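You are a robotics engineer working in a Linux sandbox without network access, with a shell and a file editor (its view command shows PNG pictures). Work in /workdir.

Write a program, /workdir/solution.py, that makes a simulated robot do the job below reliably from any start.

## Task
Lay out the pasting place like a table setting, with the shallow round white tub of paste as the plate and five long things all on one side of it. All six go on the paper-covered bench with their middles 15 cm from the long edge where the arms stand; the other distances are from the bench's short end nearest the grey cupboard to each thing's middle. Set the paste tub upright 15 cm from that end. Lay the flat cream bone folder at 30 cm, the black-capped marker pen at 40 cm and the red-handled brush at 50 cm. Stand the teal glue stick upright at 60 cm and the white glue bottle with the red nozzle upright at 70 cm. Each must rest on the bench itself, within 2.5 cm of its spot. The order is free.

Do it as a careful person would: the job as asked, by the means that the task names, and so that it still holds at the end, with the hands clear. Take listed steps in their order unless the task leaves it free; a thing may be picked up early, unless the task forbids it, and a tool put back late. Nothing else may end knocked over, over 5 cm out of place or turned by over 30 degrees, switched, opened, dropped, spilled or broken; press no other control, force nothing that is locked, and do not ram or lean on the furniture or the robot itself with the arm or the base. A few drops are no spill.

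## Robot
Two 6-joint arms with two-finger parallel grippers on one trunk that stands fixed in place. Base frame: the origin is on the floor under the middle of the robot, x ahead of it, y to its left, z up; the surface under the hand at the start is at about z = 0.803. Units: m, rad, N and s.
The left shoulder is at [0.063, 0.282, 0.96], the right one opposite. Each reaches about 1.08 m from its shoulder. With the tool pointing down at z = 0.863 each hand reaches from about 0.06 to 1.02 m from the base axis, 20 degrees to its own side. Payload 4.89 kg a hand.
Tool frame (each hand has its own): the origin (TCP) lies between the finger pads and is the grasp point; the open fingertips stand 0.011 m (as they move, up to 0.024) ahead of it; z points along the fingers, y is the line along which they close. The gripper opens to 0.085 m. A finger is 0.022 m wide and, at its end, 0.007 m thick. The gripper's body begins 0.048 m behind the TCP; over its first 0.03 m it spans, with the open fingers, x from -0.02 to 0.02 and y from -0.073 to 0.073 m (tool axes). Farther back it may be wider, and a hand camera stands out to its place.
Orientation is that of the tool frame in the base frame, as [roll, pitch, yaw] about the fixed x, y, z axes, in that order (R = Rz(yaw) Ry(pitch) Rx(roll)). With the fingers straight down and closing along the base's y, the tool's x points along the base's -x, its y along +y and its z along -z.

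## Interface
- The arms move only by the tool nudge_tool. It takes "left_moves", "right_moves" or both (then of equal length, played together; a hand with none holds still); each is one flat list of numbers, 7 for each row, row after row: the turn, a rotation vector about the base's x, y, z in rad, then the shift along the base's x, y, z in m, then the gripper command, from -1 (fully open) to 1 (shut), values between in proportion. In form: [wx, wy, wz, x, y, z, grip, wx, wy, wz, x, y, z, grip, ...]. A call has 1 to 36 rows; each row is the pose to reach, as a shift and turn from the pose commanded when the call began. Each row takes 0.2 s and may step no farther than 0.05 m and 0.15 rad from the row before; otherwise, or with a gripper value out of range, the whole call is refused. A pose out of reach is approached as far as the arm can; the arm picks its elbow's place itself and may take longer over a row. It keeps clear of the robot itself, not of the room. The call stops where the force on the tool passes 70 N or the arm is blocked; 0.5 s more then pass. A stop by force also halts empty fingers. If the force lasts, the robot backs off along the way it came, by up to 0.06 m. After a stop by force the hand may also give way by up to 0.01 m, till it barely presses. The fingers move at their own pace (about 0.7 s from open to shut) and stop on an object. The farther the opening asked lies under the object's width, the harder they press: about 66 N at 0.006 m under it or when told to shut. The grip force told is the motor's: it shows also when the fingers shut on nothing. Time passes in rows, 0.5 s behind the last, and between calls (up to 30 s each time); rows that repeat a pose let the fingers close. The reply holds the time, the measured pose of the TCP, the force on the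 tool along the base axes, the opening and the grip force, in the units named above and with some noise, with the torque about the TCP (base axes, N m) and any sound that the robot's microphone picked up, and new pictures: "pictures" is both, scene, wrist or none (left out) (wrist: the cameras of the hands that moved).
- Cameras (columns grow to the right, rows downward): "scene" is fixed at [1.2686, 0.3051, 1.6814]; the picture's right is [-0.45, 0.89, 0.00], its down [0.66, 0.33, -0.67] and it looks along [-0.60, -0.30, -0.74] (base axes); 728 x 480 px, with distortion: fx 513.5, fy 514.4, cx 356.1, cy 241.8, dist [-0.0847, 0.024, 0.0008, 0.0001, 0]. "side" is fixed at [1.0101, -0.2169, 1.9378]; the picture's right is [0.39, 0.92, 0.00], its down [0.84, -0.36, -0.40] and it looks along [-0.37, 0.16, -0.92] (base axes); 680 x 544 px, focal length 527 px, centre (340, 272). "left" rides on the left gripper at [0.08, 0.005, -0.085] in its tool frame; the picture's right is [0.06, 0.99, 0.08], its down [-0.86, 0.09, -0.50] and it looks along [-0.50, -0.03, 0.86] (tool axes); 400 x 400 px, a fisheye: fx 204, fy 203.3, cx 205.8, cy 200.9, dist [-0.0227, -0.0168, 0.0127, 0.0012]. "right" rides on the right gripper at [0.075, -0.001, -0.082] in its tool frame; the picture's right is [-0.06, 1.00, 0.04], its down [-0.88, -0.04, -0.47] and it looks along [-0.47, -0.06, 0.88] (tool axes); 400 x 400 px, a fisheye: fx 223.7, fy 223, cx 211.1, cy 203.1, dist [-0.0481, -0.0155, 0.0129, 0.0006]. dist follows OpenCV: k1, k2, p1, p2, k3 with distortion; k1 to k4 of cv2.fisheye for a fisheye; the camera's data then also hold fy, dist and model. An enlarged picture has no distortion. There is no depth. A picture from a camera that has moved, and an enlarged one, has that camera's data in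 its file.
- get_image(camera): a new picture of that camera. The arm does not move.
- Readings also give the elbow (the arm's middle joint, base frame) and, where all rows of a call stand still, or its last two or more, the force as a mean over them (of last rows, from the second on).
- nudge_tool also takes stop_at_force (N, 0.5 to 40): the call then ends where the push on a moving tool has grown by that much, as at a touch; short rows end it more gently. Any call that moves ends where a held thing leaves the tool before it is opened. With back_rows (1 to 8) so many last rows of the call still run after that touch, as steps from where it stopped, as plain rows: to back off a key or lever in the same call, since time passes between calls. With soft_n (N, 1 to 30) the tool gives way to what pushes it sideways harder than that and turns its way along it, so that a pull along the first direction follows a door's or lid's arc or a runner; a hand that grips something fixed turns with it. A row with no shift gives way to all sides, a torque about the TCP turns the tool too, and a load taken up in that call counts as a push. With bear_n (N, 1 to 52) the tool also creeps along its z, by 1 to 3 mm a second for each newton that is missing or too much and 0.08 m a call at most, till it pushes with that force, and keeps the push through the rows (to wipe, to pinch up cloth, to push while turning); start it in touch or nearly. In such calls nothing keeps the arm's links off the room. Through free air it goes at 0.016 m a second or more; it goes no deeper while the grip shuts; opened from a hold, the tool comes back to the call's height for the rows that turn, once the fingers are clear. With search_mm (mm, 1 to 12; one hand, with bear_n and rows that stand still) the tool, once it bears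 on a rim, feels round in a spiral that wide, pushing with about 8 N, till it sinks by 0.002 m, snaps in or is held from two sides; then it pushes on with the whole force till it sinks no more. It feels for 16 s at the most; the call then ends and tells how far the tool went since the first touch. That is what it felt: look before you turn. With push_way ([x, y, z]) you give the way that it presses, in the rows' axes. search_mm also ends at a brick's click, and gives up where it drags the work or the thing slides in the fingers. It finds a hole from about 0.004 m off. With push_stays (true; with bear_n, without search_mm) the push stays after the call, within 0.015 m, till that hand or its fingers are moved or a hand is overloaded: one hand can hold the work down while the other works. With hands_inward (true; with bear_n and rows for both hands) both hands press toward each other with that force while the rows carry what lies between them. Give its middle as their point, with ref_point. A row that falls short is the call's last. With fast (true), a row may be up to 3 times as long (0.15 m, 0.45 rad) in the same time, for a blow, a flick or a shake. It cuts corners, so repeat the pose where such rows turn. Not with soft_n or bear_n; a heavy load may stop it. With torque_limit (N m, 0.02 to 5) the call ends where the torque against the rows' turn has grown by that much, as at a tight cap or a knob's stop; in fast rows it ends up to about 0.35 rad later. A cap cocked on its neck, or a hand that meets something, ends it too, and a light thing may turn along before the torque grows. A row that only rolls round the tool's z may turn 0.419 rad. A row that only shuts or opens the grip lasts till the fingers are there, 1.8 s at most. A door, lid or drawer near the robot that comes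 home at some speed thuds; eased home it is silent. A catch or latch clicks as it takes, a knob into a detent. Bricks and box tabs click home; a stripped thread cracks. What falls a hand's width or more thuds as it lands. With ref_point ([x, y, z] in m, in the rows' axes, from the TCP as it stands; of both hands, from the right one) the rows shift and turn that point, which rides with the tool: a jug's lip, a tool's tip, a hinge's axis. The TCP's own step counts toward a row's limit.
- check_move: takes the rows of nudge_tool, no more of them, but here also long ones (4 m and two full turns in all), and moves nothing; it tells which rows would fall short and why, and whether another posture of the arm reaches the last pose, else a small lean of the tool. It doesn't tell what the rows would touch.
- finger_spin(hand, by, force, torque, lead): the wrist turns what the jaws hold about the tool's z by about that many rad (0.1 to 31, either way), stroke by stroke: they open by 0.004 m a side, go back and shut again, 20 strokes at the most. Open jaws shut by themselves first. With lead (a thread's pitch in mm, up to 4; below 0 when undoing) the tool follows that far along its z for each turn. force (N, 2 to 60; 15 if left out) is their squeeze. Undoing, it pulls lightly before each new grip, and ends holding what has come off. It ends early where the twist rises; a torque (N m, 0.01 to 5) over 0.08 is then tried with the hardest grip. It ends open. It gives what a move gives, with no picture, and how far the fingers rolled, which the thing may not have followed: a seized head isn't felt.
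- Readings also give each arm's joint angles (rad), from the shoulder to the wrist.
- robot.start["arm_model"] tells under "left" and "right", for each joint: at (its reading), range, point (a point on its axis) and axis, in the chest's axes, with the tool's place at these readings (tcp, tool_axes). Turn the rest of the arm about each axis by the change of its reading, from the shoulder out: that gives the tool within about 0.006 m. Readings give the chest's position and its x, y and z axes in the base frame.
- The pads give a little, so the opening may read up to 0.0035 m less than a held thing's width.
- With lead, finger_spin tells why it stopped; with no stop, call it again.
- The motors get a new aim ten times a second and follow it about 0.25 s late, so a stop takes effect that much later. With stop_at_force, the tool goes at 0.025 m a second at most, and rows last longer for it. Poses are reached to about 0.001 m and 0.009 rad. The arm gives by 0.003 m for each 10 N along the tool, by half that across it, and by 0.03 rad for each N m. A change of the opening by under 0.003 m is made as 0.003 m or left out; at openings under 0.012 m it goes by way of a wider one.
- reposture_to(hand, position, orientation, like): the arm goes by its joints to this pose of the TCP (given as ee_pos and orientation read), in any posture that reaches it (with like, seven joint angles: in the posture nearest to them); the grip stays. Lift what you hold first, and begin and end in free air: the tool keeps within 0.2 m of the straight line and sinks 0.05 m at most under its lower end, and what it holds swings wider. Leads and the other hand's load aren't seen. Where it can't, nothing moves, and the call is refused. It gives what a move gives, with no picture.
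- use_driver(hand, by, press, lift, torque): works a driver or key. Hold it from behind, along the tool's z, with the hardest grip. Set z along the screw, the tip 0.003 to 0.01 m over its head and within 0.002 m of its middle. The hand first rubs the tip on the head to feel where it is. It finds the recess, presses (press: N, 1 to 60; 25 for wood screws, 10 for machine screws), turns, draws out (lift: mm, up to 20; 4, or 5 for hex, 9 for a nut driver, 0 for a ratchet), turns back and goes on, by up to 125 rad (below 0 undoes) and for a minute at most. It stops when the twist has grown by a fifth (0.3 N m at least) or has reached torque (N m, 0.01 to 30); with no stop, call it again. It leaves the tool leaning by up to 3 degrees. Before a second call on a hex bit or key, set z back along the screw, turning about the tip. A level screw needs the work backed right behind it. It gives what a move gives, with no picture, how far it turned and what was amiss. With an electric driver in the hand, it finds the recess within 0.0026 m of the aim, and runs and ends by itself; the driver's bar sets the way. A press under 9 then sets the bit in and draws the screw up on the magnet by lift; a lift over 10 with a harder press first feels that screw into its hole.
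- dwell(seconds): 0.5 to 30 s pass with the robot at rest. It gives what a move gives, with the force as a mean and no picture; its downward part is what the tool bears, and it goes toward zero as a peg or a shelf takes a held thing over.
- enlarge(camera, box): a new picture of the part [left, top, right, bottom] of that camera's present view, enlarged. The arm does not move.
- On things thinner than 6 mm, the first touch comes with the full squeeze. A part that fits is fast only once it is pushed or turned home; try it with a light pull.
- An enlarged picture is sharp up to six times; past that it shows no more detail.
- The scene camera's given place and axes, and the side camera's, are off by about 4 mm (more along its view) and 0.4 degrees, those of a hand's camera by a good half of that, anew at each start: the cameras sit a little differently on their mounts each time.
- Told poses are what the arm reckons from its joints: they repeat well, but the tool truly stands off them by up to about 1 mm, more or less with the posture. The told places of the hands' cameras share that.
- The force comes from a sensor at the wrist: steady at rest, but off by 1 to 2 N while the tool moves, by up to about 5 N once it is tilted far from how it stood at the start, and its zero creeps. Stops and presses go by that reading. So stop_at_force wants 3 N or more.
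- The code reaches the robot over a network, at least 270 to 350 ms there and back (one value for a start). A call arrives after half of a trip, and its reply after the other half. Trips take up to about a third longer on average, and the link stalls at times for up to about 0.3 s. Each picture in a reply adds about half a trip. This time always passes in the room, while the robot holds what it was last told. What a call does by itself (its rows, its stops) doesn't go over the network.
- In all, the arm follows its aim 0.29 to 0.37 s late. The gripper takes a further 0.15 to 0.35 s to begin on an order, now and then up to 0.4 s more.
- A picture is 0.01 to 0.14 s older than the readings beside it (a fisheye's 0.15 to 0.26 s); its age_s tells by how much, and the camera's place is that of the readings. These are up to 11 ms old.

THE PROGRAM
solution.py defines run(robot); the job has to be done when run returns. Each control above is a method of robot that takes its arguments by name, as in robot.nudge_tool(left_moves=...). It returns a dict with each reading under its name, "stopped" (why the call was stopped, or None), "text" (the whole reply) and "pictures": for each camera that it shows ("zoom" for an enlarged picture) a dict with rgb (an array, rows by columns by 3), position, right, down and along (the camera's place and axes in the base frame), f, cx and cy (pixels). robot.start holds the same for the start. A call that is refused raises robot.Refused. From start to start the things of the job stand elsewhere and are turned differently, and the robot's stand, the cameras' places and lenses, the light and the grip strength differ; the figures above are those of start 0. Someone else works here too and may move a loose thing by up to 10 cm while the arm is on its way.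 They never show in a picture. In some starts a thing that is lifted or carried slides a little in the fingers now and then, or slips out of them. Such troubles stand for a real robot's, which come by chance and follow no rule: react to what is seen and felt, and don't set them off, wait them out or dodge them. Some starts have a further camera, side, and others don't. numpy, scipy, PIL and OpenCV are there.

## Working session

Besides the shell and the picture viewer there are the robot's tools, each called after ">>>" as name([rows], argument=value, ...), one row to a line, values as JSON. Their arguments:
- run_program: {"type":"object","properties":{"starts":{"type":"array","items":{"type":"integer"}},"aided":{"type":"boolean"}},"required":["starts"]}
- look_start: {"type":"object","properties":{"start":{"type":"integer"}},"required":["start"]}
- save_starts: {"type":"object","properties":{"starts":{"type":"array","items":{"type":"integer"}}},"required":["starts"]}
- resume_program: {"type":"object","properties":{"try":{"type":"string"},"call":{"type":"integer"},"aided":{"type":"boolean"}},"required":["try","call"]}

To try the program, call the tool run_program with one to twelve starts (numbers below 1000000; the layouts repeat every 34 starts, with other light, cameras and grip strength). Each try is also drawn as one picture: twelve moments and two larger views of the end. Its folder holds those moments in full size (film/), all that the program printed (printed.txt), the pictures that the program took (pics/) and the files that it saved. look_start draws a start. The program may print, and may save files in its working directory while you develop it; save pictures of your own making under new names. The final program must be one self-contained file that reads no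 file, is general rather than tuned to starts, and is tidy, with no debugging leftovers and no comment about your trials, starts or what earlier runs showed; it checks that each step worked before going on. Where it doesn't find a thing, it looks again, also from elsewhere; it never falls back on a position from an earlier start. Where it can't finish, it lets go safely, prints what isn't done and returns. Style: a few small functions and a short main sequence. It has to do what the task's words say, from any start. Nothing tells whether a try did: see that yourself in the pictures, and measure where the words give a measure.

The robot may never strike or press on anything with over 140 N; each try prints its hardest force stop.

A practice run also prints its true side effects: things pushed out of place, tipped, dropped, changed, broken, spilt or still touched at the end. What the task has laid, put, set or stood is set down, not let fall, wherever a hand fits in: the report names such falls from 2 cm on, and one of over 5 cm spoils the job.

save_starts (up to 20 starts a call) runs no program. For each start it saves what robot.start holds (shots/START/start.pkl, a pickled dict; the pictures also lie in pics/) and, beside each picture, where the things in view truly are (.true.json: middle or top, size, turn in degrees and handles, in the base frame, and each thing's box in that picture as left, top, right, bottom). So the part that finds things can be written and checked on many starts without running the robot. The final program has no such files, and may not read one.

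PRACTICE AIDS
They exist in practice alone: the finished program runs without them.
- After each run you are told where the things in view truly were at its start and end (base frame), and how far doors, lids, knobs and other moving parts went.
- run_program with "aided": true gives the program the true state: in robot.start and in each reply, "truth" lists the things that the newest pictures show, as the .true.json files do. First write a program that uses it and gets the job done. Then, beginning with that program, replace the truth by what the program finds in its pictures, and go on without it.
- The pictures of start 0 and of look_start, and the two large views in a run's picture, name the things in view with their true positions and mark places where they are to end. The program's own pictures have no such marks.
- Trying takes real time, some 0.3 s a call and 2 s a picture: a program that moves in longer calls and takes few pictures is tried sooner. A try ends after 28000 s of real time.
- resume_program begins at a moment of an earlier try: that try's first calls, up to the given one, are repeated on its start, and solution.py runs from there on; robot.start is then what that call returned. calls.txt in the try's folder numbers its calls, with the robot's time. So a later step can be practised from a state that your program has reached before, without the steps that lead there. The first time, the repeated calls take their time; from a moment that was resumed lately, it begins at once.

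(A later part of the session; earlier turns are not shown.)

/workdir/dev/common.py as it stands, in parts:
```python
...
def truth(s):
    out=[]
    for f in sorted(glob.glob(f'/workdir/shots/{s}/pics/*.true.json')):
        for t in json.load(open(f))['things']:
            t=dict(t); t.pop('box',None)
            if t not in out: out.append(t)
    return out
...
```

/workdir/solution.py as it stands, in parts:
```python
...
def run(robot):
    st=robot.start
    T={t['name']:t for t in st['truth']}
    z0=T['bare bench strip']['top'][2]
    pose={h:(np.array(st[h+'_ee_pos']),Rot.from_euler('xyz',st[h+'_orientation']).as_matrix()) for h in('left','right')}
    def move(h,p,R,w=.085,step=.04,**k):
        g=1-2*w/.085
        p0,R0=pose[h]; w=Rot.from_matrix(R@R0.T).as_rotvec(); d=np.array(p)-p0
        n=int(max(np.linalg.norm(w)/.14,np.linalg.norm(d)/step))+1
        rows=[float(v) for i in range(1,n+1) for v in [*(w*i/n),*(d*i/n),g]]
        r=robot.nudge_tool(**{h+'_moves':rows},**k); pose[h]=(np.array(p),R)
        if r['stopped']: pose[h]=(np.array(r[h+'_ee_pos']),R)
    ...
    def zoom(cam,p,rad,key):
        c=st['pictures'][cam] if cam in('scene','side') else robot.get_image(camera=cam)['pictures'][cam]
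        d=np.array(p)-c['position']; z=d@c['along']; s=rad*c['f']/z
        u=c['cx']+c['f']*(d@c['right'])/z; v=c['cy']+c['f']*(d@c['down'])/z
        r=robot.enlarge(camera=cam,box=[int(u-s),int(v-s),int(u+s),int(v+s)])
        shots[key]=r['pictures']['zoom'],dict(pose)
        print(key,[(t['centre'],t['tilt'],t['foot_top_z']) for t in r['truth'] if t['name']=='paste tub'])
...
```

View /workdir/out/a.png

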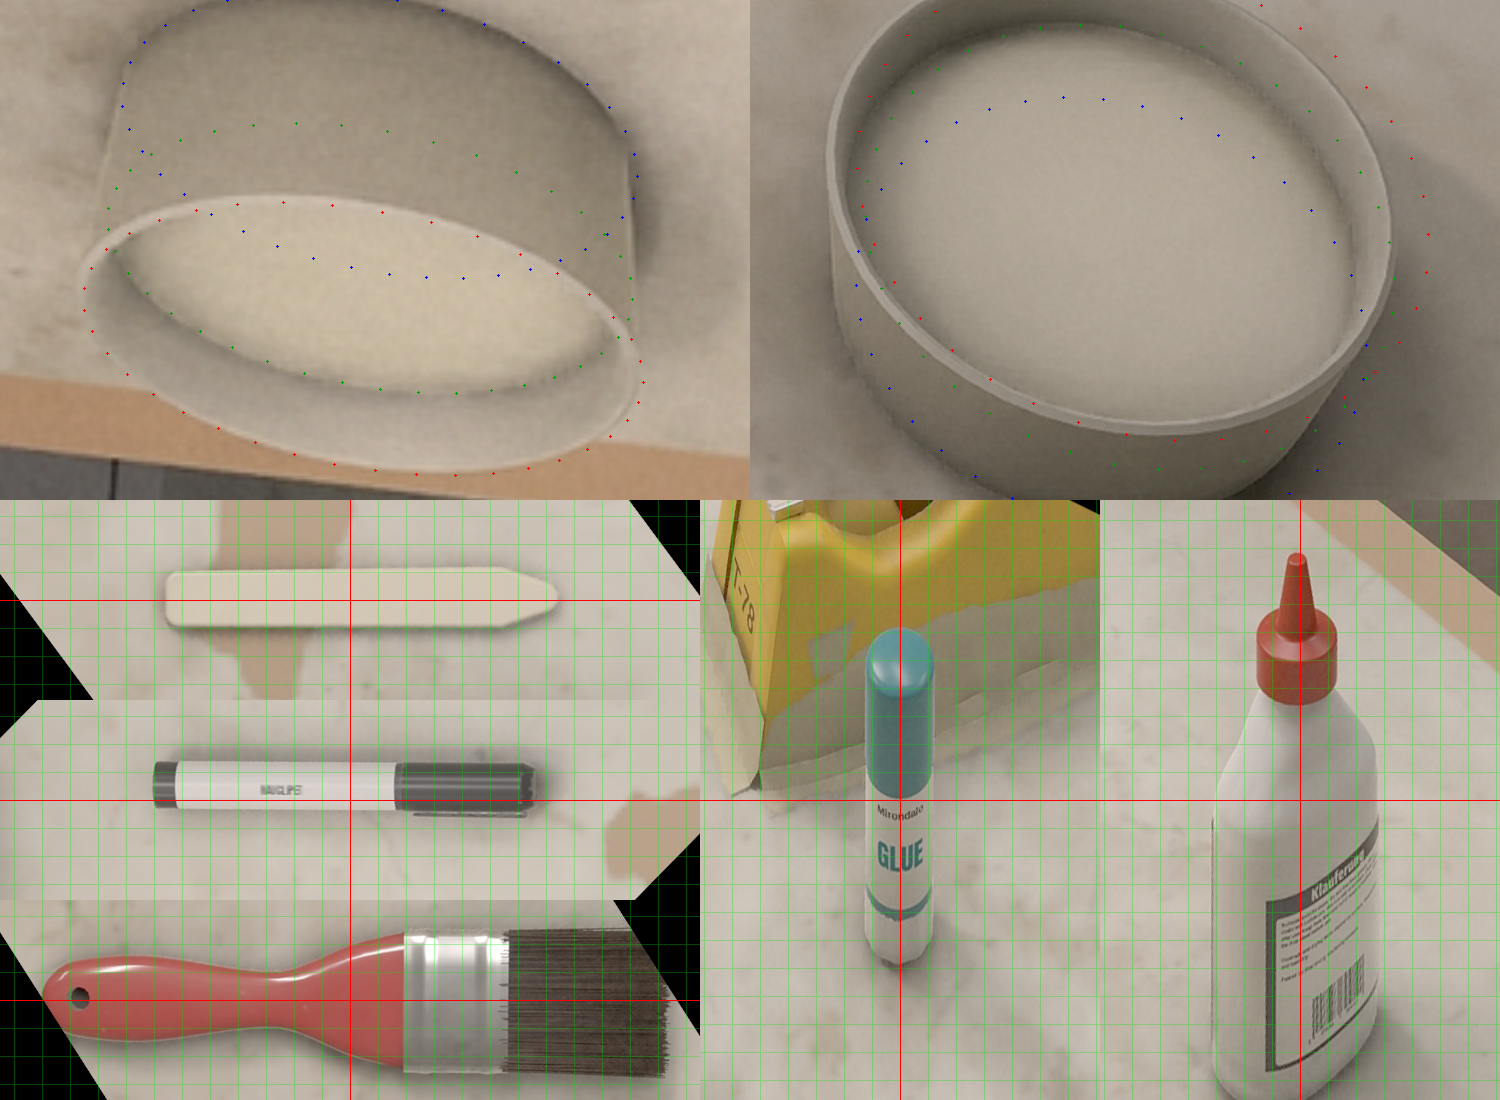

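```bash
mkdir -p /workdir/src && cd /workdir/src && cat > a_head.py <<'E'
"""Lays out the pasting place: tub, bone folder, pen, brush, glue stick and glue bottle in a row.

The hands survey the bench; then each thing is looked at from close, gripped, carried low,
set down by touch and measured again. A tool pose is [x, y, z, yaw, pitch, roll], the angles
counted from fingers straight down and closing along y. Units are m, rad and N.
"""
import itertools
from collections import namedtuple

import cv2
import numpy as np
from scipy.optimize import least_squares
from scipy.spatial import cKDTree
from scipy.spatial.transform import Rotation

FROM_EDGE = 0.15
FROM_END = {"paste tub": 0.15, "bone folder": 0.30, "marker pen": 0.40,
            "paste brush": 0.50, "glue stick": 0.60, "glue bottle": 0.70}
TOLERANCE = 0.012            # a thing farther than this from its spot is laid again
ROUGH_BENCH_Z = 0.803        # only the first guess of the height measurement
OPEN = 0.085
TOUCH = 4.0
MOST_ROUNDS = 60

# outline: (place along the long axis, half width); height: as it lies.
Shape = namedtuple("Shape", "outline height")
SHAPES = {
    "paste tub": Shape([(-0.055 * np.cos(a), 0.055 * np.sin(a)) for a in np.linspace(0, np.pi, 13)], 0.04),
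    "bone folder": Shape([(-0.07, 0.01), (0.05, 0.011), (0.07, 0.004)], 0.006),
    "marker pen": Shape([(-0.0675, 0.009), (0.0675, 0.01)], 0.018),
    "paste brush": Shape([(-0.11, 0.009), (-0.08, 0.015), (-0.03, 0.01), (0.017, 0.025), (0.11, 0.026)], 0.017),
    "glue stick": Shape([(-0.0485, 0.0125), (0.0485, 0.0125)], 0.025),
    "glue bottle": Shape([(-0.0875, 0.033), (0.02, 0.033), (0.045, 0.014), (0.06, 0.014), (0.0875, 0.003)], 0.042),
}

# point: where the pads meet the thing, from the bench under its middle; bite: how far the
# fingertips go past that point; roll: the slant of the gripped wall.
Grip = namedtuple("Grip", "point width bite roll", defaults=[0.0])
LYING_GRIPS = {
    "paste tub": [Grip((0, s * 0.0535, 0.036), 0.005, 0.007, -s * 0.15) for s in (1, -1)],
    "bone folder": [Grip((x, 0, 0.003), 0.021, 0.003) for x in (0, -0.02, 0.02, -0.04, 0.04)],
    "marker pen": [Grip((x, 0, 0.009), 0.017, 0.009) for x in (0, -0.02, 0.035, -0.04)],
    "paste brush": [Grip((-0.033, 0, 0.008), 0.022, 0.008), Grip((0.036, 0, 0.008), 0.051, 0.008),
                    Grip((-0.076, 0, 0.008), 0.03, 0.008)],
    "glue stick": [Grip((x, 0, 0.012), 0.024, 0.011) for x in (0.01, 0.025)],
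    "glue bottle": [Grip((0.0, 0, 0.021), 0.065, 0.011)],
}
STANDING_GRIPS = {
    "glue stick": [Grip((0, 0, 0.07), 0.024, 0.016), Grip((0, 0, 0.084), 0.024, 0.011)],
    "glue bottle": [Grip((0, 0, 0.141), 0.028, 0.009)],
}

Thing = namedtuple("Thing", "name xy yaw standing")
Bench = namedtuple("Bench", "corner inward along z")
Plan = namedtuple("Plan", "cost arm thing goal grip opening pick place")


class Trouble(Exception):
    """A step did not go as planned."""


def wrap(angle):
    return (angle + np.pi) % (2 * np.pi) - np.pi


def turned(points, yaw):
    """The points turned about the vertical; coordinates after x and y stay as they are."""
    out = np.array(points, float)
    out[..., :2] = out[..., :2] @ [[np.cos(yaw), np.sin(yaw)], [-np.sin(yaw), np.cos(yaw)]]
    return out


def lattice(*ranges):
    return np.stack(np.meshgrid(*ranges, indexing="ij"), -1).reshape(-1, len(ranges))


def is_round(thing):
    return thing.standing or thing.name == "paste tub"


def body(thing, bench_z):
    """Points that fill the thing."""
    outline, height = SHAPES[thing.name]
    places, halves = np.transpose(outline)
    s, a, b = lattice(np.linspace(places[0], places[-1], 31), np.linspace(-1, 1, 13), [0.4, 1]).T
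    half = np.interp(s, places, halves)
    if thing.standing:
        points = np.c_[half * b * np.cos(a * np.pi), half * b * np.sin(a * np.pi), s - places[0]]
    else:
        points = np.c_[s, half * a, height * b]
    return turned(points, thing.yaw) + [*thing.xy, bench_z]


E
cat > b_arm.py <<'E'
# ---------------------------------------------------------------- the arms

FINGERS_DOWN = Rotation.from_euler("y", np.pi)


def tool_axes(poses):
    return Rotation.from_euler("ZYX", poses[..., 3:]) * FINGERS_DOWN


def backed_off(pose, distance):
    """The pose drawn back along the fingers."""
    return pose - distance * np.r_[tool_axes(pose).apply([0, 0, 1]), 0, 0, 0]


def at_height(pose, z):
    return np.r_[pose[:2], z, pose[3:]]


def steps(poses, step):
    """Poses at most one step apart on straight lines through the given ones, without the first."""
    out = []
    for a, b in zip(poses, poses[1:]):
        count = max(np.linalg.norm((b - a)[:3]) / step, np.abs(b - a)[3:].sum() / 0.14)
        out.extend(np.linspace(a, b, int(count) + 2)[1:])
    return np.array(out)


def tip_reach(opening):
    """How far the fingertips stand ahead of the TCP."""
    return np.sqrt(0.057 ** 2 - (opening / 2 - 0.005) ** 2) - 0.032


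def hand_balls(opening):
    """Balls (x, y, z, radius) in the tool frame that cover the fingers, the gripper and its camera."""
    y, tip = opening / 2, tip_reach(opening)
    half = [(x, y + 0.0035, tip - 0.0035, 0.0035) for x in (-0.008, 0, 0.008)]
    half += [(x, y + 0.007, tip - back, 0.007) for x in (-0.004, 0.004) for back in (0.012, 0.022, 0.032)]
    half += [(0, y + 0.016, tip - 0.056, 0.018), (0, y / 2 + 0.034, tip - 0.076, 0.018),
             (0, 0.05, tip - 0.095, 0.018), (0, 0.018, -0.07, 0.022), (0, 0.02, -0.095, 0.025)]
    rest = [(0.08, 0, -0.098, 0.024), (-0.044, 0, -0.1, 0.025)] + [(0, 0, -z, 0.042) for z in (0.13, 0.165, 0.2)]
    return np.vstack([half, np.multiply(half, [1, -1, 1, 1]), rest])


class Arm:
    """One arm: what it can reach, the room it takes, and its moves."""

    UPPER, FORE, OFFSET, WRIST, HAND = 0.425, 0.392, 0.134, 0.1, 0.242

    def __init__(self, robot, name):
        self.robot, self.name = robot, name
        self.base = np.add(robot.start["arm_model"][name]["point"][0], robot.start["chest position"])
        self.side = np.sign(self.base[1])
        self.read(robot.start)

    def read(self, reply):
        turn = Rotation.from_euler("xyz", reply[self.name + "_orientation"]) * FINGERS_DOWN.inv()
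        self.pose = self.unwound(np.r_[reply[self.name + "_ee_pos"], turn.as_euler("ZYX")])
        self.width = reply[self.name + "_grip_width"]

    def heading(self, points):
        """The direction of the arm's plane when the wrist is at these points."""
        x, y = (points[..., :2] - self.base[:2]).T
        return np.arctan2(y, x) + self.side * np.arcsin(np.minimum(self.OFFSET / np.hypot(x, y), 1))

    def unwound(self, pose):
        """The same pose with its yaw in the range of the last joint."""
        heading = self.heading(backed_off(pose, self.HAND))
        return np.r_[pose[:3], heading + wrap(pose[3] - heading), pose[4:]]

    def joints(self, poses):
        """For each pose, the corners of the arm from wrist to shoulder, and whether it is in reach."""
        axes = tool_axes(poses).as_matrix()
        wrist = poses[:, :3] - self.HAND * axes[:, :, 2]
        heading = self.heading(wrist)
        across = np.c_[-np.sin(heading), np.cos(heading), 0 * heading]
        outward = np.cross(axes[:, :, 2], across)
        outward /= np.linalg.norm(outward, axis=1, keepdims=True)
        aside = self.side * self.OFFSET * across
        span = wrist - self.WRIST * outward + aside - self.base
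        length = np.linalg.norm(span, axis=1, keepdims=True)
        cosine = np.clip((length ** 2 + self.UPPER ** 2 - self.FORE ** 2) / (2 * length * self.UPPER), -1, 1)
        elbow = self.base + self.UPPER / length * (cosine * span + np.sqrt(1 - cosine ** 2) * np.cross(span, across))
        corners = [wrist, self.base + span - aside, self.base + span, elbow, elbow - aside, self.base - aside]
        in_reach = (length[:, 0] < self.UPPER + self.FORE - 0.012) & (length[:, 0] > 0.2)
        in_reach &= ((axes[:, :, 0] * outward).sum(1) < 0.96) & (np.abs(poses[:, 3] - heading) < 2.85)
        return corners, in_reach

    def balls(self, poses, opening):
        """Centres (pose, ball, xyz) and radii of balls that cover hand and arm."""
        hand = hand_balls(opening)
        centres = poses[:, None, :3] + np.einsum("nij,kj->nki", tool_axes(poses).as_matrix(), hand[:, :3])
        corners, _ = self.joints(poses)
        links = [np.linspace(a, b, n, axis=1) for a, b, n in zip(corners, corners[1:], (3, 3, 9, 3, 9))]
        return np.concatenate([centres, *links], 1), np.r_[hand[:, 3], [0.052] * 15, [0.07] * 12]

    def move(self, poses, opening, step=0.045, feel=False):
        """Goes through the poses. With feel it ends at a touch, and tells whether there was one."""
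        rows = steps([self.pose, *poses], step)
        options = {"stop_at_force": TOUCH} if feel else {}
        for part in np.array_split(rows, len(rows) // 22 + 1):
            turns = (tool_axes(part) * tool_axes(self.pose).inv()).as_rotvec()
            grip = np.full(len(part), np.clip(1 - 2 * opening / OPEN, -1, 1))
            options[self.name + "_moves"] = np.c_[turns, part[:, :3] - self.pose[:3], grip].ravel().tolist()
            reply = self.robot.nudge_tool(**options)
            self.read(reply)
            if reply["stopped"] and feel:
                return True
            if reply["stopped"] or np.linalg.norm((self.pose - part[-1])[:3]) > 0.01:
                raise Trouble(f"the {self.name} hand did not arrive ({reply['stopped'] or 'out of reach'})")
        return False

    def set_fingers(self, opening):
        self.move([self.pose, self.pose], opening)

    def raised(self, pose, z):
        """The pose at that height or above, drawn toward the shoulder as far as reach demands."""
        tries = np.tile(at_height(pose, max(z, pose[2])), (30, 1))
        tries[:, :2] += np.linspace(0, 0.3, 30)[:, None] * (self.base[:2] - pose[:2])
        return tries[np.argmax(self.joints(tries)[1])]

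    def travel(self, pose):
        """Takes the empty hand to the pose, over everything on the bench."""
        way = [self.raised(end, ROUGH_BENCH_Z + 0.26) for end in (self.pose, pose)]
        self.move([pose] if self.is_near(pose) else [*way, pose], OPEN)

    def is_near(self, pose):
        return np.linalg.norm((pose - self.pose)[:3]) < 0.02 and np.abs(pose - self.pose)[3:].max() < 0.2

    def mirrored(self, pose):
        """A pose of the left hand, for this one."""
        return np.multiply(pose, [1, self.side, 1, self.side, 1, self.side])

    def park(self):
        rest = self.mirrored([0.33, 0.55, 1.15, 0.5, 0, 0])
        if not self.is_near(rest):
            self.travel(rest)


E
cat > d_plan.py <<'E'
# ---------------------------------------------------------------- planning

HOVER = 0.1                  # the hand looks at a thing from this far back
ROOMY = 0.012                # more clearance than this is no better


def spot(bench, from_edge, from_end):
    return bench.corner + from_edge * bench.inward + from_end * bench.along


def goal_of(name, bench, xy=None):
    """The thing as it is to rest: on its spot (or at xy), square to the edge."""
    xy = spot(bench, FROM_EDGE, FROM_END[name]) if xy is None else xy
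    return Thing(name, xy, np.arctan2(*bench.inward[::-1]), name in STANDING_GRIPS)


def is_at(thing, goal):
    square = is_round(goal) or abs(np.sin(thing.yaw - goal.yaw)) < 0.25
    return np.linalg.norm(thing.xy - goal.xy) < TOLERANCE and thing.standing == goal.standing and square


def clearance(arm, poses, opening, obstacles, bench_z):
    """The least gap between the arm and the obstacles over the poses; -1 if one is out of reach."""
    if not arm.joints(poses)[1].all():
        return -1.0
    centres, radii = arm.balls(poses, opening)
    gaps = obstacles.query(centres, distance_upper_bound=0.1)[0] - radii
    return min(gaps.min(), (centres[..., 2] - radii - bench_z)[:, radii > 0.01].min())


def fingertip_height(pose, opening):
    """The height of the fingertips' lowest corner."""
    x, y, z = tool_axes(pose).as_matrix()[2]
    return pose[2] + z * tip_reach(opening) - 0.011 * abs(x) - (opening / 2 + 0.007) * abs(y)


def holds(thing, goal):
    """Ways to hold the thing, as (cost, grip, yaws at the pick, pose at the pick, pose at the goal).

    The poses have no yaw and count from the bench under the thing's middle."""
    grips = (STANDING_GRIPS if thing.standing else LYING_GRIPS)[thing.name]
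    toppled = goal.standing and not thing.standing
    pitches = [0] if thing.name == "paste tub" else [0.6, 0.8, 0.95] if toppled else [0, 0.2, -0.2, 0.35, -0.35, 0.5, -0.5, 0.7, -0.7]
    rolls = [0, 0.17, -0.17, 0.33, -0.33] if thing.name == "marker pen" else [0]
    ways = [1] if is_round(thing) else [1, -1]
    for (rank, grip), way, pitch, roll in itertools.product(enumerate(grips), ways, pitches, rolls):
        pick = np.r_[np.multiply(grip.point, [way, 1, 1]), 0, way * pitch, grip.roll + roll]
        pick = backed_off(pick, tip_reach(grip.width) - grip.bite)
        pick = backed_off(pick, max(0, 0.001 - fingertip_height(pick, grip.width)) / np.cos(pitch))
        place = pick
        if toppled:
            outline, height = SHAPES[thing.name]
            place = np.r_[way * (height / 2 - pick[2]), 0, way * pick[0] - outline[0][0], 0, way * (pitch - np.pi / 2), 0]
        yaws = np.arange(24) * np.pi / 12 if is_round(thing) else [thing.yaw + (way < 0) * np.pi]
        yield 0.15 * rank + 1.5 * abs(pitch) + 4 * abs(roll), grip, yaws, pick, place


def best_yaw(arm, local, xy, yaws, like, opening, obstacles, bench_z):
    """The roomiest way down to a hold at xy, with little turning from the yaw `like`: (cost, pose)."""
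    best = np.inf, None
    poses = [arm.unwound(turned(local, yaw) + [*xy, bench_z, yaw, 0, 0]) for yaw in yaws]
    efforts = [0.1 * abs(pose[3] - like) + 0.1 * abs(pose[3] - arm.heading(pose)) for pose in poses]
    for effort, pose in sorted(zip(efforts, poses), key=lambda pair: pair[0]):
        if effort >= best[0]:
            break
        gap = clearance(arm, np.linspace(pose, backed_off(pose, HOVER), 7), opening, obstacles, bench_z)
        cost = effort + 6 * max(0, 1 - gap / ROOMY) ** 2
        if gap > 0 and cost < best[0]:
            best = cost, pose
    return best


def plan_move(site, thing, goal):
    """The best plan that takes the thing to the goal, or None."""
    obstacles, z = site.obstacles(thing.name), site.bench.z
    gap = obstacles.query(body(goal, z))[0].min()
    if gap < 0.008:
        return None
    best = None
    for cost, grip, yaws, at_pick, at_goal in sorted(holds(thing, goal), key=lambda hold: hold[0]):
        for arm, (extra, play) in itertools.product(site.arms, [(0, 0.03), (0.3, 0.016)]):
            total = cost + extra + 60 * max(0, 0.045 - gap) + np.linalg.norm(thing.xy - arm.base[:2])
            if best and total >= best.cost:
                continue
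            opening = min(OPEN, grip.width + play * (0.6 if at_pick[5] else 1))
            pick_cost, pick = best_yaw(arm, at_pick, thing.xy, yaws, arm.pose[3], opening, obstacles, z)
            if pick is None:
                continue
            ends = goal.yaw + np.arange(0, 2 * np.pi, np.pi / 12 if is_round(goal) else np.pi)
            place_cost, place = best_yaw(arm, at_goal, goal.xy, ends, pick[3], opening, obstacles, z)
            total += pick_cost + place_cost + 0.8 * (not arm.is_near(backed_off(pick, HOVER)))
            if place is not None and (not best or total < best.cost):
                best = Plan(total, arm, thing, goal, grip, opening, pick, place)
    return best


def plan_route(site, plan):
    """The lowest short way from pick to place that keeps thing and arm off everything else."""
    obstacles, z = site.obstacles(plan.thing.name), site.bench.z
    load = tool_axes(plan.pick).inv().apply(body(plan.thing, z)[::5] - plan.pick[:3])
    a, b = plan.pick, plan.place
    vias = (a + b)[:2] / 2 + lattice(*[np.linspace(-0.21, 0.21, 7)] * 2)
    vias = [via for via in vias if site.edge_distance(via) > min(0.1, site.edge_distance((a + b)[:2] / 2) - 0.001)]
    options = []
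    for lift, via, share in itertools.product((0.035, 0.06, 0.09, 0.13, 0.17, 0.21), vias, (0.5, 0, 1)):
        length = np.linalg.norm(via - a[:2]) + np.linalg.norm(via - b[:2]) + 0.1 * np.linalg.norm(via - (a + b)[:2] / 2)
        options.append((15 * lift + length + 0.1 * abs(share - 0.5), lift, np.r_[via, (a + share * (b - a))[2:]]))
    best_cost, best = np.inf, None
    for cost, lift, via in sorted(options, key=lambda option: option[0]):
        if cost >= best_cost:
            break
        route = [plan.arm.raised(pose, max(a[2], b[2]) + lift) for pose in (a, via, b)]
        poses = steps(route, 0.015)
        carried = poses[:, None, :3] + np.einsum("nij,kj->nki", tool_axes(poses).as_matrix(), load)
        gap = min(clearance(plan.arm, poses, plan.grip.width, obstacles, z),
                  obstacles.query(carried, distance_upper_bound=0.02)[0].min())
        cost += 6 * max(0, 1 - gap / 0.015) ** 2
        if gap > 0.002 and cost < best_cost:
            best_cost, best = cost, route
    if best is None:
        raise Trouble(f"no free way for the {plan.thing.name}")
    return best


def plan_making_room(site, stuck):
    """A plan that puts aside what is nearest to a stuck thing or its spot, or else that thing itself."""
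    bench = site.bench
    ends = cKDTree(np.vstack([body(stuck, bench.z), body(goal_of(stuck.name, bench), bench.z)]))
    gaps = {name: ends.query(body(thing, bench.z))[0].min() for name, thing in site.things.items()}
    near = sorted((name for name in gaps if name != stuck.name and gaps[name] < 0.06), key=gaps.get)
    for name in [*near, stuck.name]:
        obstacles = site.obstacles(None)
        goals = [goal_of(name, bench, spot(bench, *at)) for at in lattice([0.34, 0.4], np.arange(0.15, 0.7, 0.05))]
        for goal in sorted(goals, key=lambda g: -obstacles.query(body(g, bench.z))[0].min())[:4]:
            plan = plan_move(site, site.things[name], goal)
            if plan:
                return plan
    raise Trouble(f"no way to move the {stuck.name}")


def next_plan(site):
    """The easiest of the moves still to be made; low things go before tall ones."""
    waiting = [site.things[name] for name in site.not_done() if name in site.things]
    plans = [plan_move(site, thing, goal_of(thing.name, site.bench)) for thing in waiting]
    plans = sorted(filter(None, plans), key=lambda plan: plan.cost + 3 * FROM_END[plan.thing.name])
    return plans[0] if plans else plan_making_room(site, waiting[0])


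E
cat > e_act.py <<'E'
# ---------------------------------------------------------------- handling

def check_hold(plan):
    if not max(0.0015, plan.grip.width - 0.008) < plan.arm.width < plan.grip.width + 0.008:
        raise Trouble(f"the {plan.thing.name} is not in the fingers (opening {plan.arm.width:.4f})")


def pick_up(plan, bench_z):
    """Goes down round the thing and grips it. Next to the bench the fingertips feel for it first."""
    arm, opening = plan.arm, plan.opening
    spare = fingertip_height(plan.pick, opening) - bench_z
    if arm.move([backed_off(plan.pick, HOVER / 2), backed_off(plan.pick, max(0, 0.006 - spare))], opening, feel=True):
        raise Trouble(f"something is in the way of the {plan.thing.name}")
    if fingertip_height(plan.pick, plan.grip.width) - bench_z < 0.002:
        arm.move([backed_off(plan.pick, -spare - 0.008)], opening, step=0.001, feel=True)
        growth = fingertip_height(arm.pose, opening) - fingertip_height(arm.pose, plan.grip.width)
        arm.move([at_height(arm.pose, arm.pose[2] + max(0, growth) + 0.0007)], opening)
    arm.set_fingers(0)
    check_hold(plan)


def set_down(plan):
    """Lowers the thing till the bench bears it."""
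    arm, z = plan.arm, plan.place[2]
    touched = (arm.move([at_height(plan.place, z + 0.02)], 0, step=0.004, feel=True)
               or arm.move([at_height(plan.place, z - 0.01)], 0, step=0.0015, feel=True))
    check_hold(plan)
    if not touched:
        raise Trouble(f"the {plan.thing.name} did not meet the bench")


def let_go(arm, opening):
    arm.set_fingers(opening)
    clear = backed_off(arm.pose, HOVER)
    arm.move([arm.raised(clear, clear[2])], opening, step=0.02)


def carry_out(site, plan):
    """Looks from above the thing if the hand isn't there yet; else moves the thing and looks at the result."""
    hover = backed_off(plan.pick, HOVER)
    if not plan.arm.is_near(hover):
        site.make_way_for(plan.arm)
        plan.arm.travel(hover)
    else:
        route = plan_route(site, plan)
        plan.arm.move([hover] * 3, plan.opening)
        try:
            pick_up(plan, site.bench.z)
            plan.arm.move(route, 0, step=0.02)
            check_hold(plan)
            set_down(plan)
            site.things[plan.thing.name] = plan.goal
        finally:
            let_go(plan.arm, plan.opening)
        plan.arm.set_fingers(OPEN)
    site.look(plan.arm, plan.thing.name)


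def run(robot):
    site = Site(robot)
    for _ in range(MOST_ROUNDS):
        try:
            if not site.sure or not site.not_done():
                site.survey()
                if not site.not_done():
                    break
            carry_out(site, next_plan(site))
        except (Trouble, robot.Refused) as trouble:
            print("Trouble:", trouble)
            site.sure = False
    site.make_way_for(None)
    print("Not done: " + ", ".join(site.not_done()) if site.not_done() else "All six things are in place.")
E
cat > c_truth.py <<'E'
import pickle, time
SURVEY = [(0.55, 0.45, 1.12, 0.6, 0.1, 0), (0.78, 0.42, 1.1, 0, -0.3, 0), (0.76, 0.13, 1.08, -0.3, -0.35, 0), (0.52, 0.12, 1.1, -1.2, 0.15, 0)]
class Site:
    def __init__(self, robot):
        self.robot=robot; self.arms=[Arm(robot,n) for n in('left','right')]
        self.fixed=[c for c in('scene','side') if c in robot.start['pictures']]
        self.things={}; self.sure=False; self.truth={}; self.log=[]; self.clut={}
        self.note(robot.start); self.n=0
    def note(self,r):
        for t in r['truth']:
            self.truth[t['name']]=t
            if t['name'] in('tape dispenser','masking tape roll'): self.clut[t['name'],round(t['centre'][1],1),round(t['centre'][2],2)]=t
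    def shoot(self,cam):
        h,w=self.robot.start['pictures'][cam]['rgb'].shape[:2]
        r=self.robot.enlarge(camera=cam,box=[0,0,w,h] if cam in self.fixed else [70,45,330,305]); self.note(r)
        p=dict(r['pictures']['zoom']); p['rgb']=cv2.imencode('.png',p['rgb'])[1]
        return cam,p,[(a.pose,a.width) for a in self.arms]
    def update(self,kind,shots):
        self.log.append((kind,shots,dict(self.truth))); pickle.dump(self.log,open('log.pkl','wb'))
        b=self.truth['bare bench strip']; a=np.radians(b['yaw']); e=np.array([np.cos(a),np.sin(a)]); u=np.array([e[1],-e[0]])
        self.bench=Bench(np.array(b['top'][:2])+0.62*e-0.125*u,u,-e,b['top'][2])
        for n in FROM_END:
            t=self.truth[n]; new=Thing(n,np.array(t['centre'][:2]),np.radians(t['yaw']),n in STANDING_GRIPS and t['tilt']<20)
            if n in self.things and np.linalg.norm(new.xy-self.things[n].xy)>.004: print('  DIFF',kind,n,np.round(new.xy-self.things[n].xy,3),t['yaw'],t['tilt'])
            self.things[n]=new
    def survey(self):
        self.n+=1
        if self.n>5: raise SystemExit
        shots=[]
        for arm in self.arms:
            self.make_way_for(arm)
            for p in SURVEY:
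                arm.travel(arm.mirrored(p)); shots.append(self.shoot(arm.name))
        self.make_way_for(None)
        self.update('survey',shots+[self.shoot(c) for c in self.fixed]); self.sure=True
    def look(self,arm,name):
        self.update(name,[self.shoot(c) for c in self.fixed+[arm.name]])
    def make_way_for(self,arm):
        for a in self.arms:
            if a is not arm: a.park()
    def edge_distance(self,xy):
        return min((xy-self.bench.corner)@self.bench.inward,(xy-self.bench.corner)@self.bench.along)
    def not_done(self):
        return [n for n in FROM_END if n not in self.things or not is_at(self.things[n],goal_of(n,self.bench))]
    def obstacles(self,but):
        P=[body(t,self.bench.z) for n,t in self.things.items() if n!=but]
        for t in self.clut.values():
            q=lattice(*[np.linspace(-s/2,s/2,int(s/.008)+2) for s in t['size']])
            if 'mask' in t['name']: q=q[np.hypot(q[:,0],q[:,1])<.056]
            P.append(turned(q,np.radians(t['yaw']))+t['centre'])
        return cKDTree(np.vstack(P))


E
cat > z_trace.py <<'E'


import time as _time
np.set_printoptions(precision=3,suppress=True,linewidth=200)
_np=next_plan
def next_plan(site):
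    t=_time.process_time(); p=_np(site)
    if p.arm.is_near(backed_off(p.pick,HOVER)):
        print('PLAN',p.thing.name,p.arm.name,'cost %.2f'%p.cost,'grip',p.grip.point,'open %.3f'%p.opening,p.pick,p.place[3:],'cpu %.1f'%(_time.process_time()-t))
    return p
_pr=plan_route
def plan_route(site,plan):
    t=_time.process_time(); r=_pr(site,plan); print('  lift %.3f'%(r[1][2]-plan.pick[2]),'via',r[1][:2]-(plan.pick+plan.place)[:2]/2,'cpu %.1f'%(_time.process_time()-t),end=' '); return r
_pu=pick_up
def pick_up(plan,z):
    _pu(plan,z); print('pick dz %.4f w %.4f'%(plan.arm.pose[2]-plan.pick[2],plan.arm.width),end=' ')
_sd=set_down
def set_down(plan):
    _sd(plan); print('set dz %.4f w %.4f'%(plan.arm.pose[2]-plan.place[2],plan.arm.width))
_run=run
def run(robot):
    import sys,io,contextlib
    t=_time.time(); buf=io.StringIO()
    try:
        with contextlib.redirect_stdout(buf): _run(robot)
    finally:
        open('trace.txt','w').write(buf.getvalue()); print('real %.0f s'%(_time.time()-t),buf.getvalue().splitlines()[-1:])
E
cat a_head.py b_arm.py c_truth.py d_plan.py e_act.py z_trace.py > ../solution.py; cd ..; python3 -c "import solution"
```

```text
(no output)
```

>>> run_program(starts=[3], aided=true)

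```text
start 3: the program ran to its end; ended at 304 s after 146 calls; force stops 0; side effects: none; picture: runs/006_start3/film.png
truly, at the start (base frame, m): paste tub middle [0.667, 0.32, 0.825], turned -59.0 degrees; bare bench strip top [0.505, -0.12, 0.804], turned 85.0 degrees; bone folder middle [0.763, 0.071, 0.807], turned 179.0 degrees; marker pen middle [0.745, -0.083, 0.814], turned 80.0 degrees; paste brush middle [0.786, 0.15, 0.813], turned -177.0 degrees; glue stick middle [0.884, -0.198, 0.853], turned 152.0 degrees; glue bottle middle [0.584, -0.246, 0.892], turned 1.0 degrees; tape roll middle [0.764, -0.284, 0.877], turned to 0.0 degrees (shut 0.0, open 360.0); tape dispenser middle [0.796, -0.288, 0.852], turned -7.0 degrees; tape strip end middle [0.844, -0.294, 0.887], turned -7.0 degrees; blank wall middle [0.667, -0.416, 0.805], turned to 0.0 degrees (shut 0.0, open 90.0); tape strip middle [0.874, -0.298, 0.887], turned -7.0 degrees; greyboard blank middle [0.69, -0.477, 0.805], turned 111.0 degrees; blank wall middle [0.628, -0.501, 0.805], turned to 0.0 degrees (shut 0.0, open 90.0); blank wall middle [0.752, -0.454, 0.805], turned to 0.0 degrees (shut 0.0, open 90.0); blank wall middle [0.714, -0.539, 0.805], turned to 0.0 degrees (shut 0.0, open 90.0)
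truly, at the end (base frame, m): paste tub middle [0.571, 0.348, 0.825], turned -65.0 degrees; bare bench strip top [0.505, -0.12, 0.804], turned 85.0 degrees; bone folder middle [0.558, 0.197, 0.807], turned 175.0 degrees; marker pen middle [0.548, 0.096, 0.814], turned -5.0 degrees; paste brush middle [0.541, -0.002, 0.813], turned 175.0 degrees; glue stick middle [0.532, -0.102, 0.853], turned 147.0 degrees; glue bottle middle [0.523, -0.203, 0.892], turned 12.0 degrees
truly, parts that move: tape roll turns from 0 (shut) to 360 (open) degrees: 0 at the start, 0 to 0 on the way, 0 at the end; blank wall turns from 0 (shut) to 90 (open) degrees: 0 at the start, 0 to 0 on the way, 0 at the end; blank wall turns from 0 (shut) to 90 (open) degrees: 0 at the start, 0 to 0 on the way, 0 at the end; blank wall turns from 0 (shut) to 90 (open) degrees: 0 at the start, 0 to 0 on the way, 0 at the end; blank wall turns from 0 (shut) to 90 (open) degrees: 0 at the start, 0 to 0 on the way, 0 at the end; blank wall turns from 0 (shut) to 90 (open) degrees: 0 at the start, 0 to 0 on the way, 0 at the end
real 262 s ['All six things are in place.']
```

```bash
cd /workdir; cat $(ls -d runs/* | tail -1)/trace.txt
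```

```text
PLAN paste tub left cost 0.64 grip (0, 0.0535, 0.036) open 0.023 [ 0.652  0.374  0.858  0.262  0.    -0.15 ] [ 0.175  0.    -0.15 ] cpu 1.0
  lift 0.035 via [ 0. -0.] cpu 0.0 pick dz 0.0001 w 0.0041 set dz 0.0002 w 0.0041
PLAN bone folder left cost 0.83 grip (0, 0, 0.003) open 0.051 [ 0.763  0.071  0.83  -0.017  0.     0.   ] [-0.087  0.     0.   ] cpu 0.8
  lift 0.035 via [ 0. -0.] cpu 0.0 pick dz 0.0005 w 0.0213 set dz 0.0001 w 0.0213
PLAN paste brush left cost 0.85 grip (-0.033, 0, 0.008) open 0.052 [0.819 0.152 0.83  0.052 0.    0.   ] [-0.087  0.     0.   ] cpu 0.8
  lift 0.035 via [ 0. -0.] cpu 0.0 pick dz 0.0003 w 0.0257 set dz -0.0003 w 0.0257
PLAN marker pen right cost 1.09 grip (0, 0, 0.009) open 0.047 [ 0.745 -0.083  0.83   1.396  0.     0.   ] [-0.087  0.     0.   ] cpu 0.4
  lift 0.035 via [ 0. -0.] cpu 0.0 pick dz -0.0007 w 0.0165 set dz -0.0007 w 0.0165
PLAN glue bottle right cost 0.58 grip (0, 0, 0.141) open 0.058 [ 0.584 -0.246  0.96   0.     0.     0.   ] [0.175 0.    0.   ] cpu 0.2
  lift 0.035 via [ 0. -0.] cpu 0.0 pick dz 0.0004 w 0.0289 set dz 0.0004 w 0.0289
PLAN glue stick right cost 0.91 grip (0, 0, 0.07) open 0.054 [ 0.884 -0.198  0.883  0.524  0.     0.   ] [0.436 0.    0.   ] cpu 0.0
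  lift 0.035 via [ 0. -0.] cpu 0.0 pick dz 0.0002 w 0.0248 set dz 0.0003 w 0.0248
All six things are in place.
```

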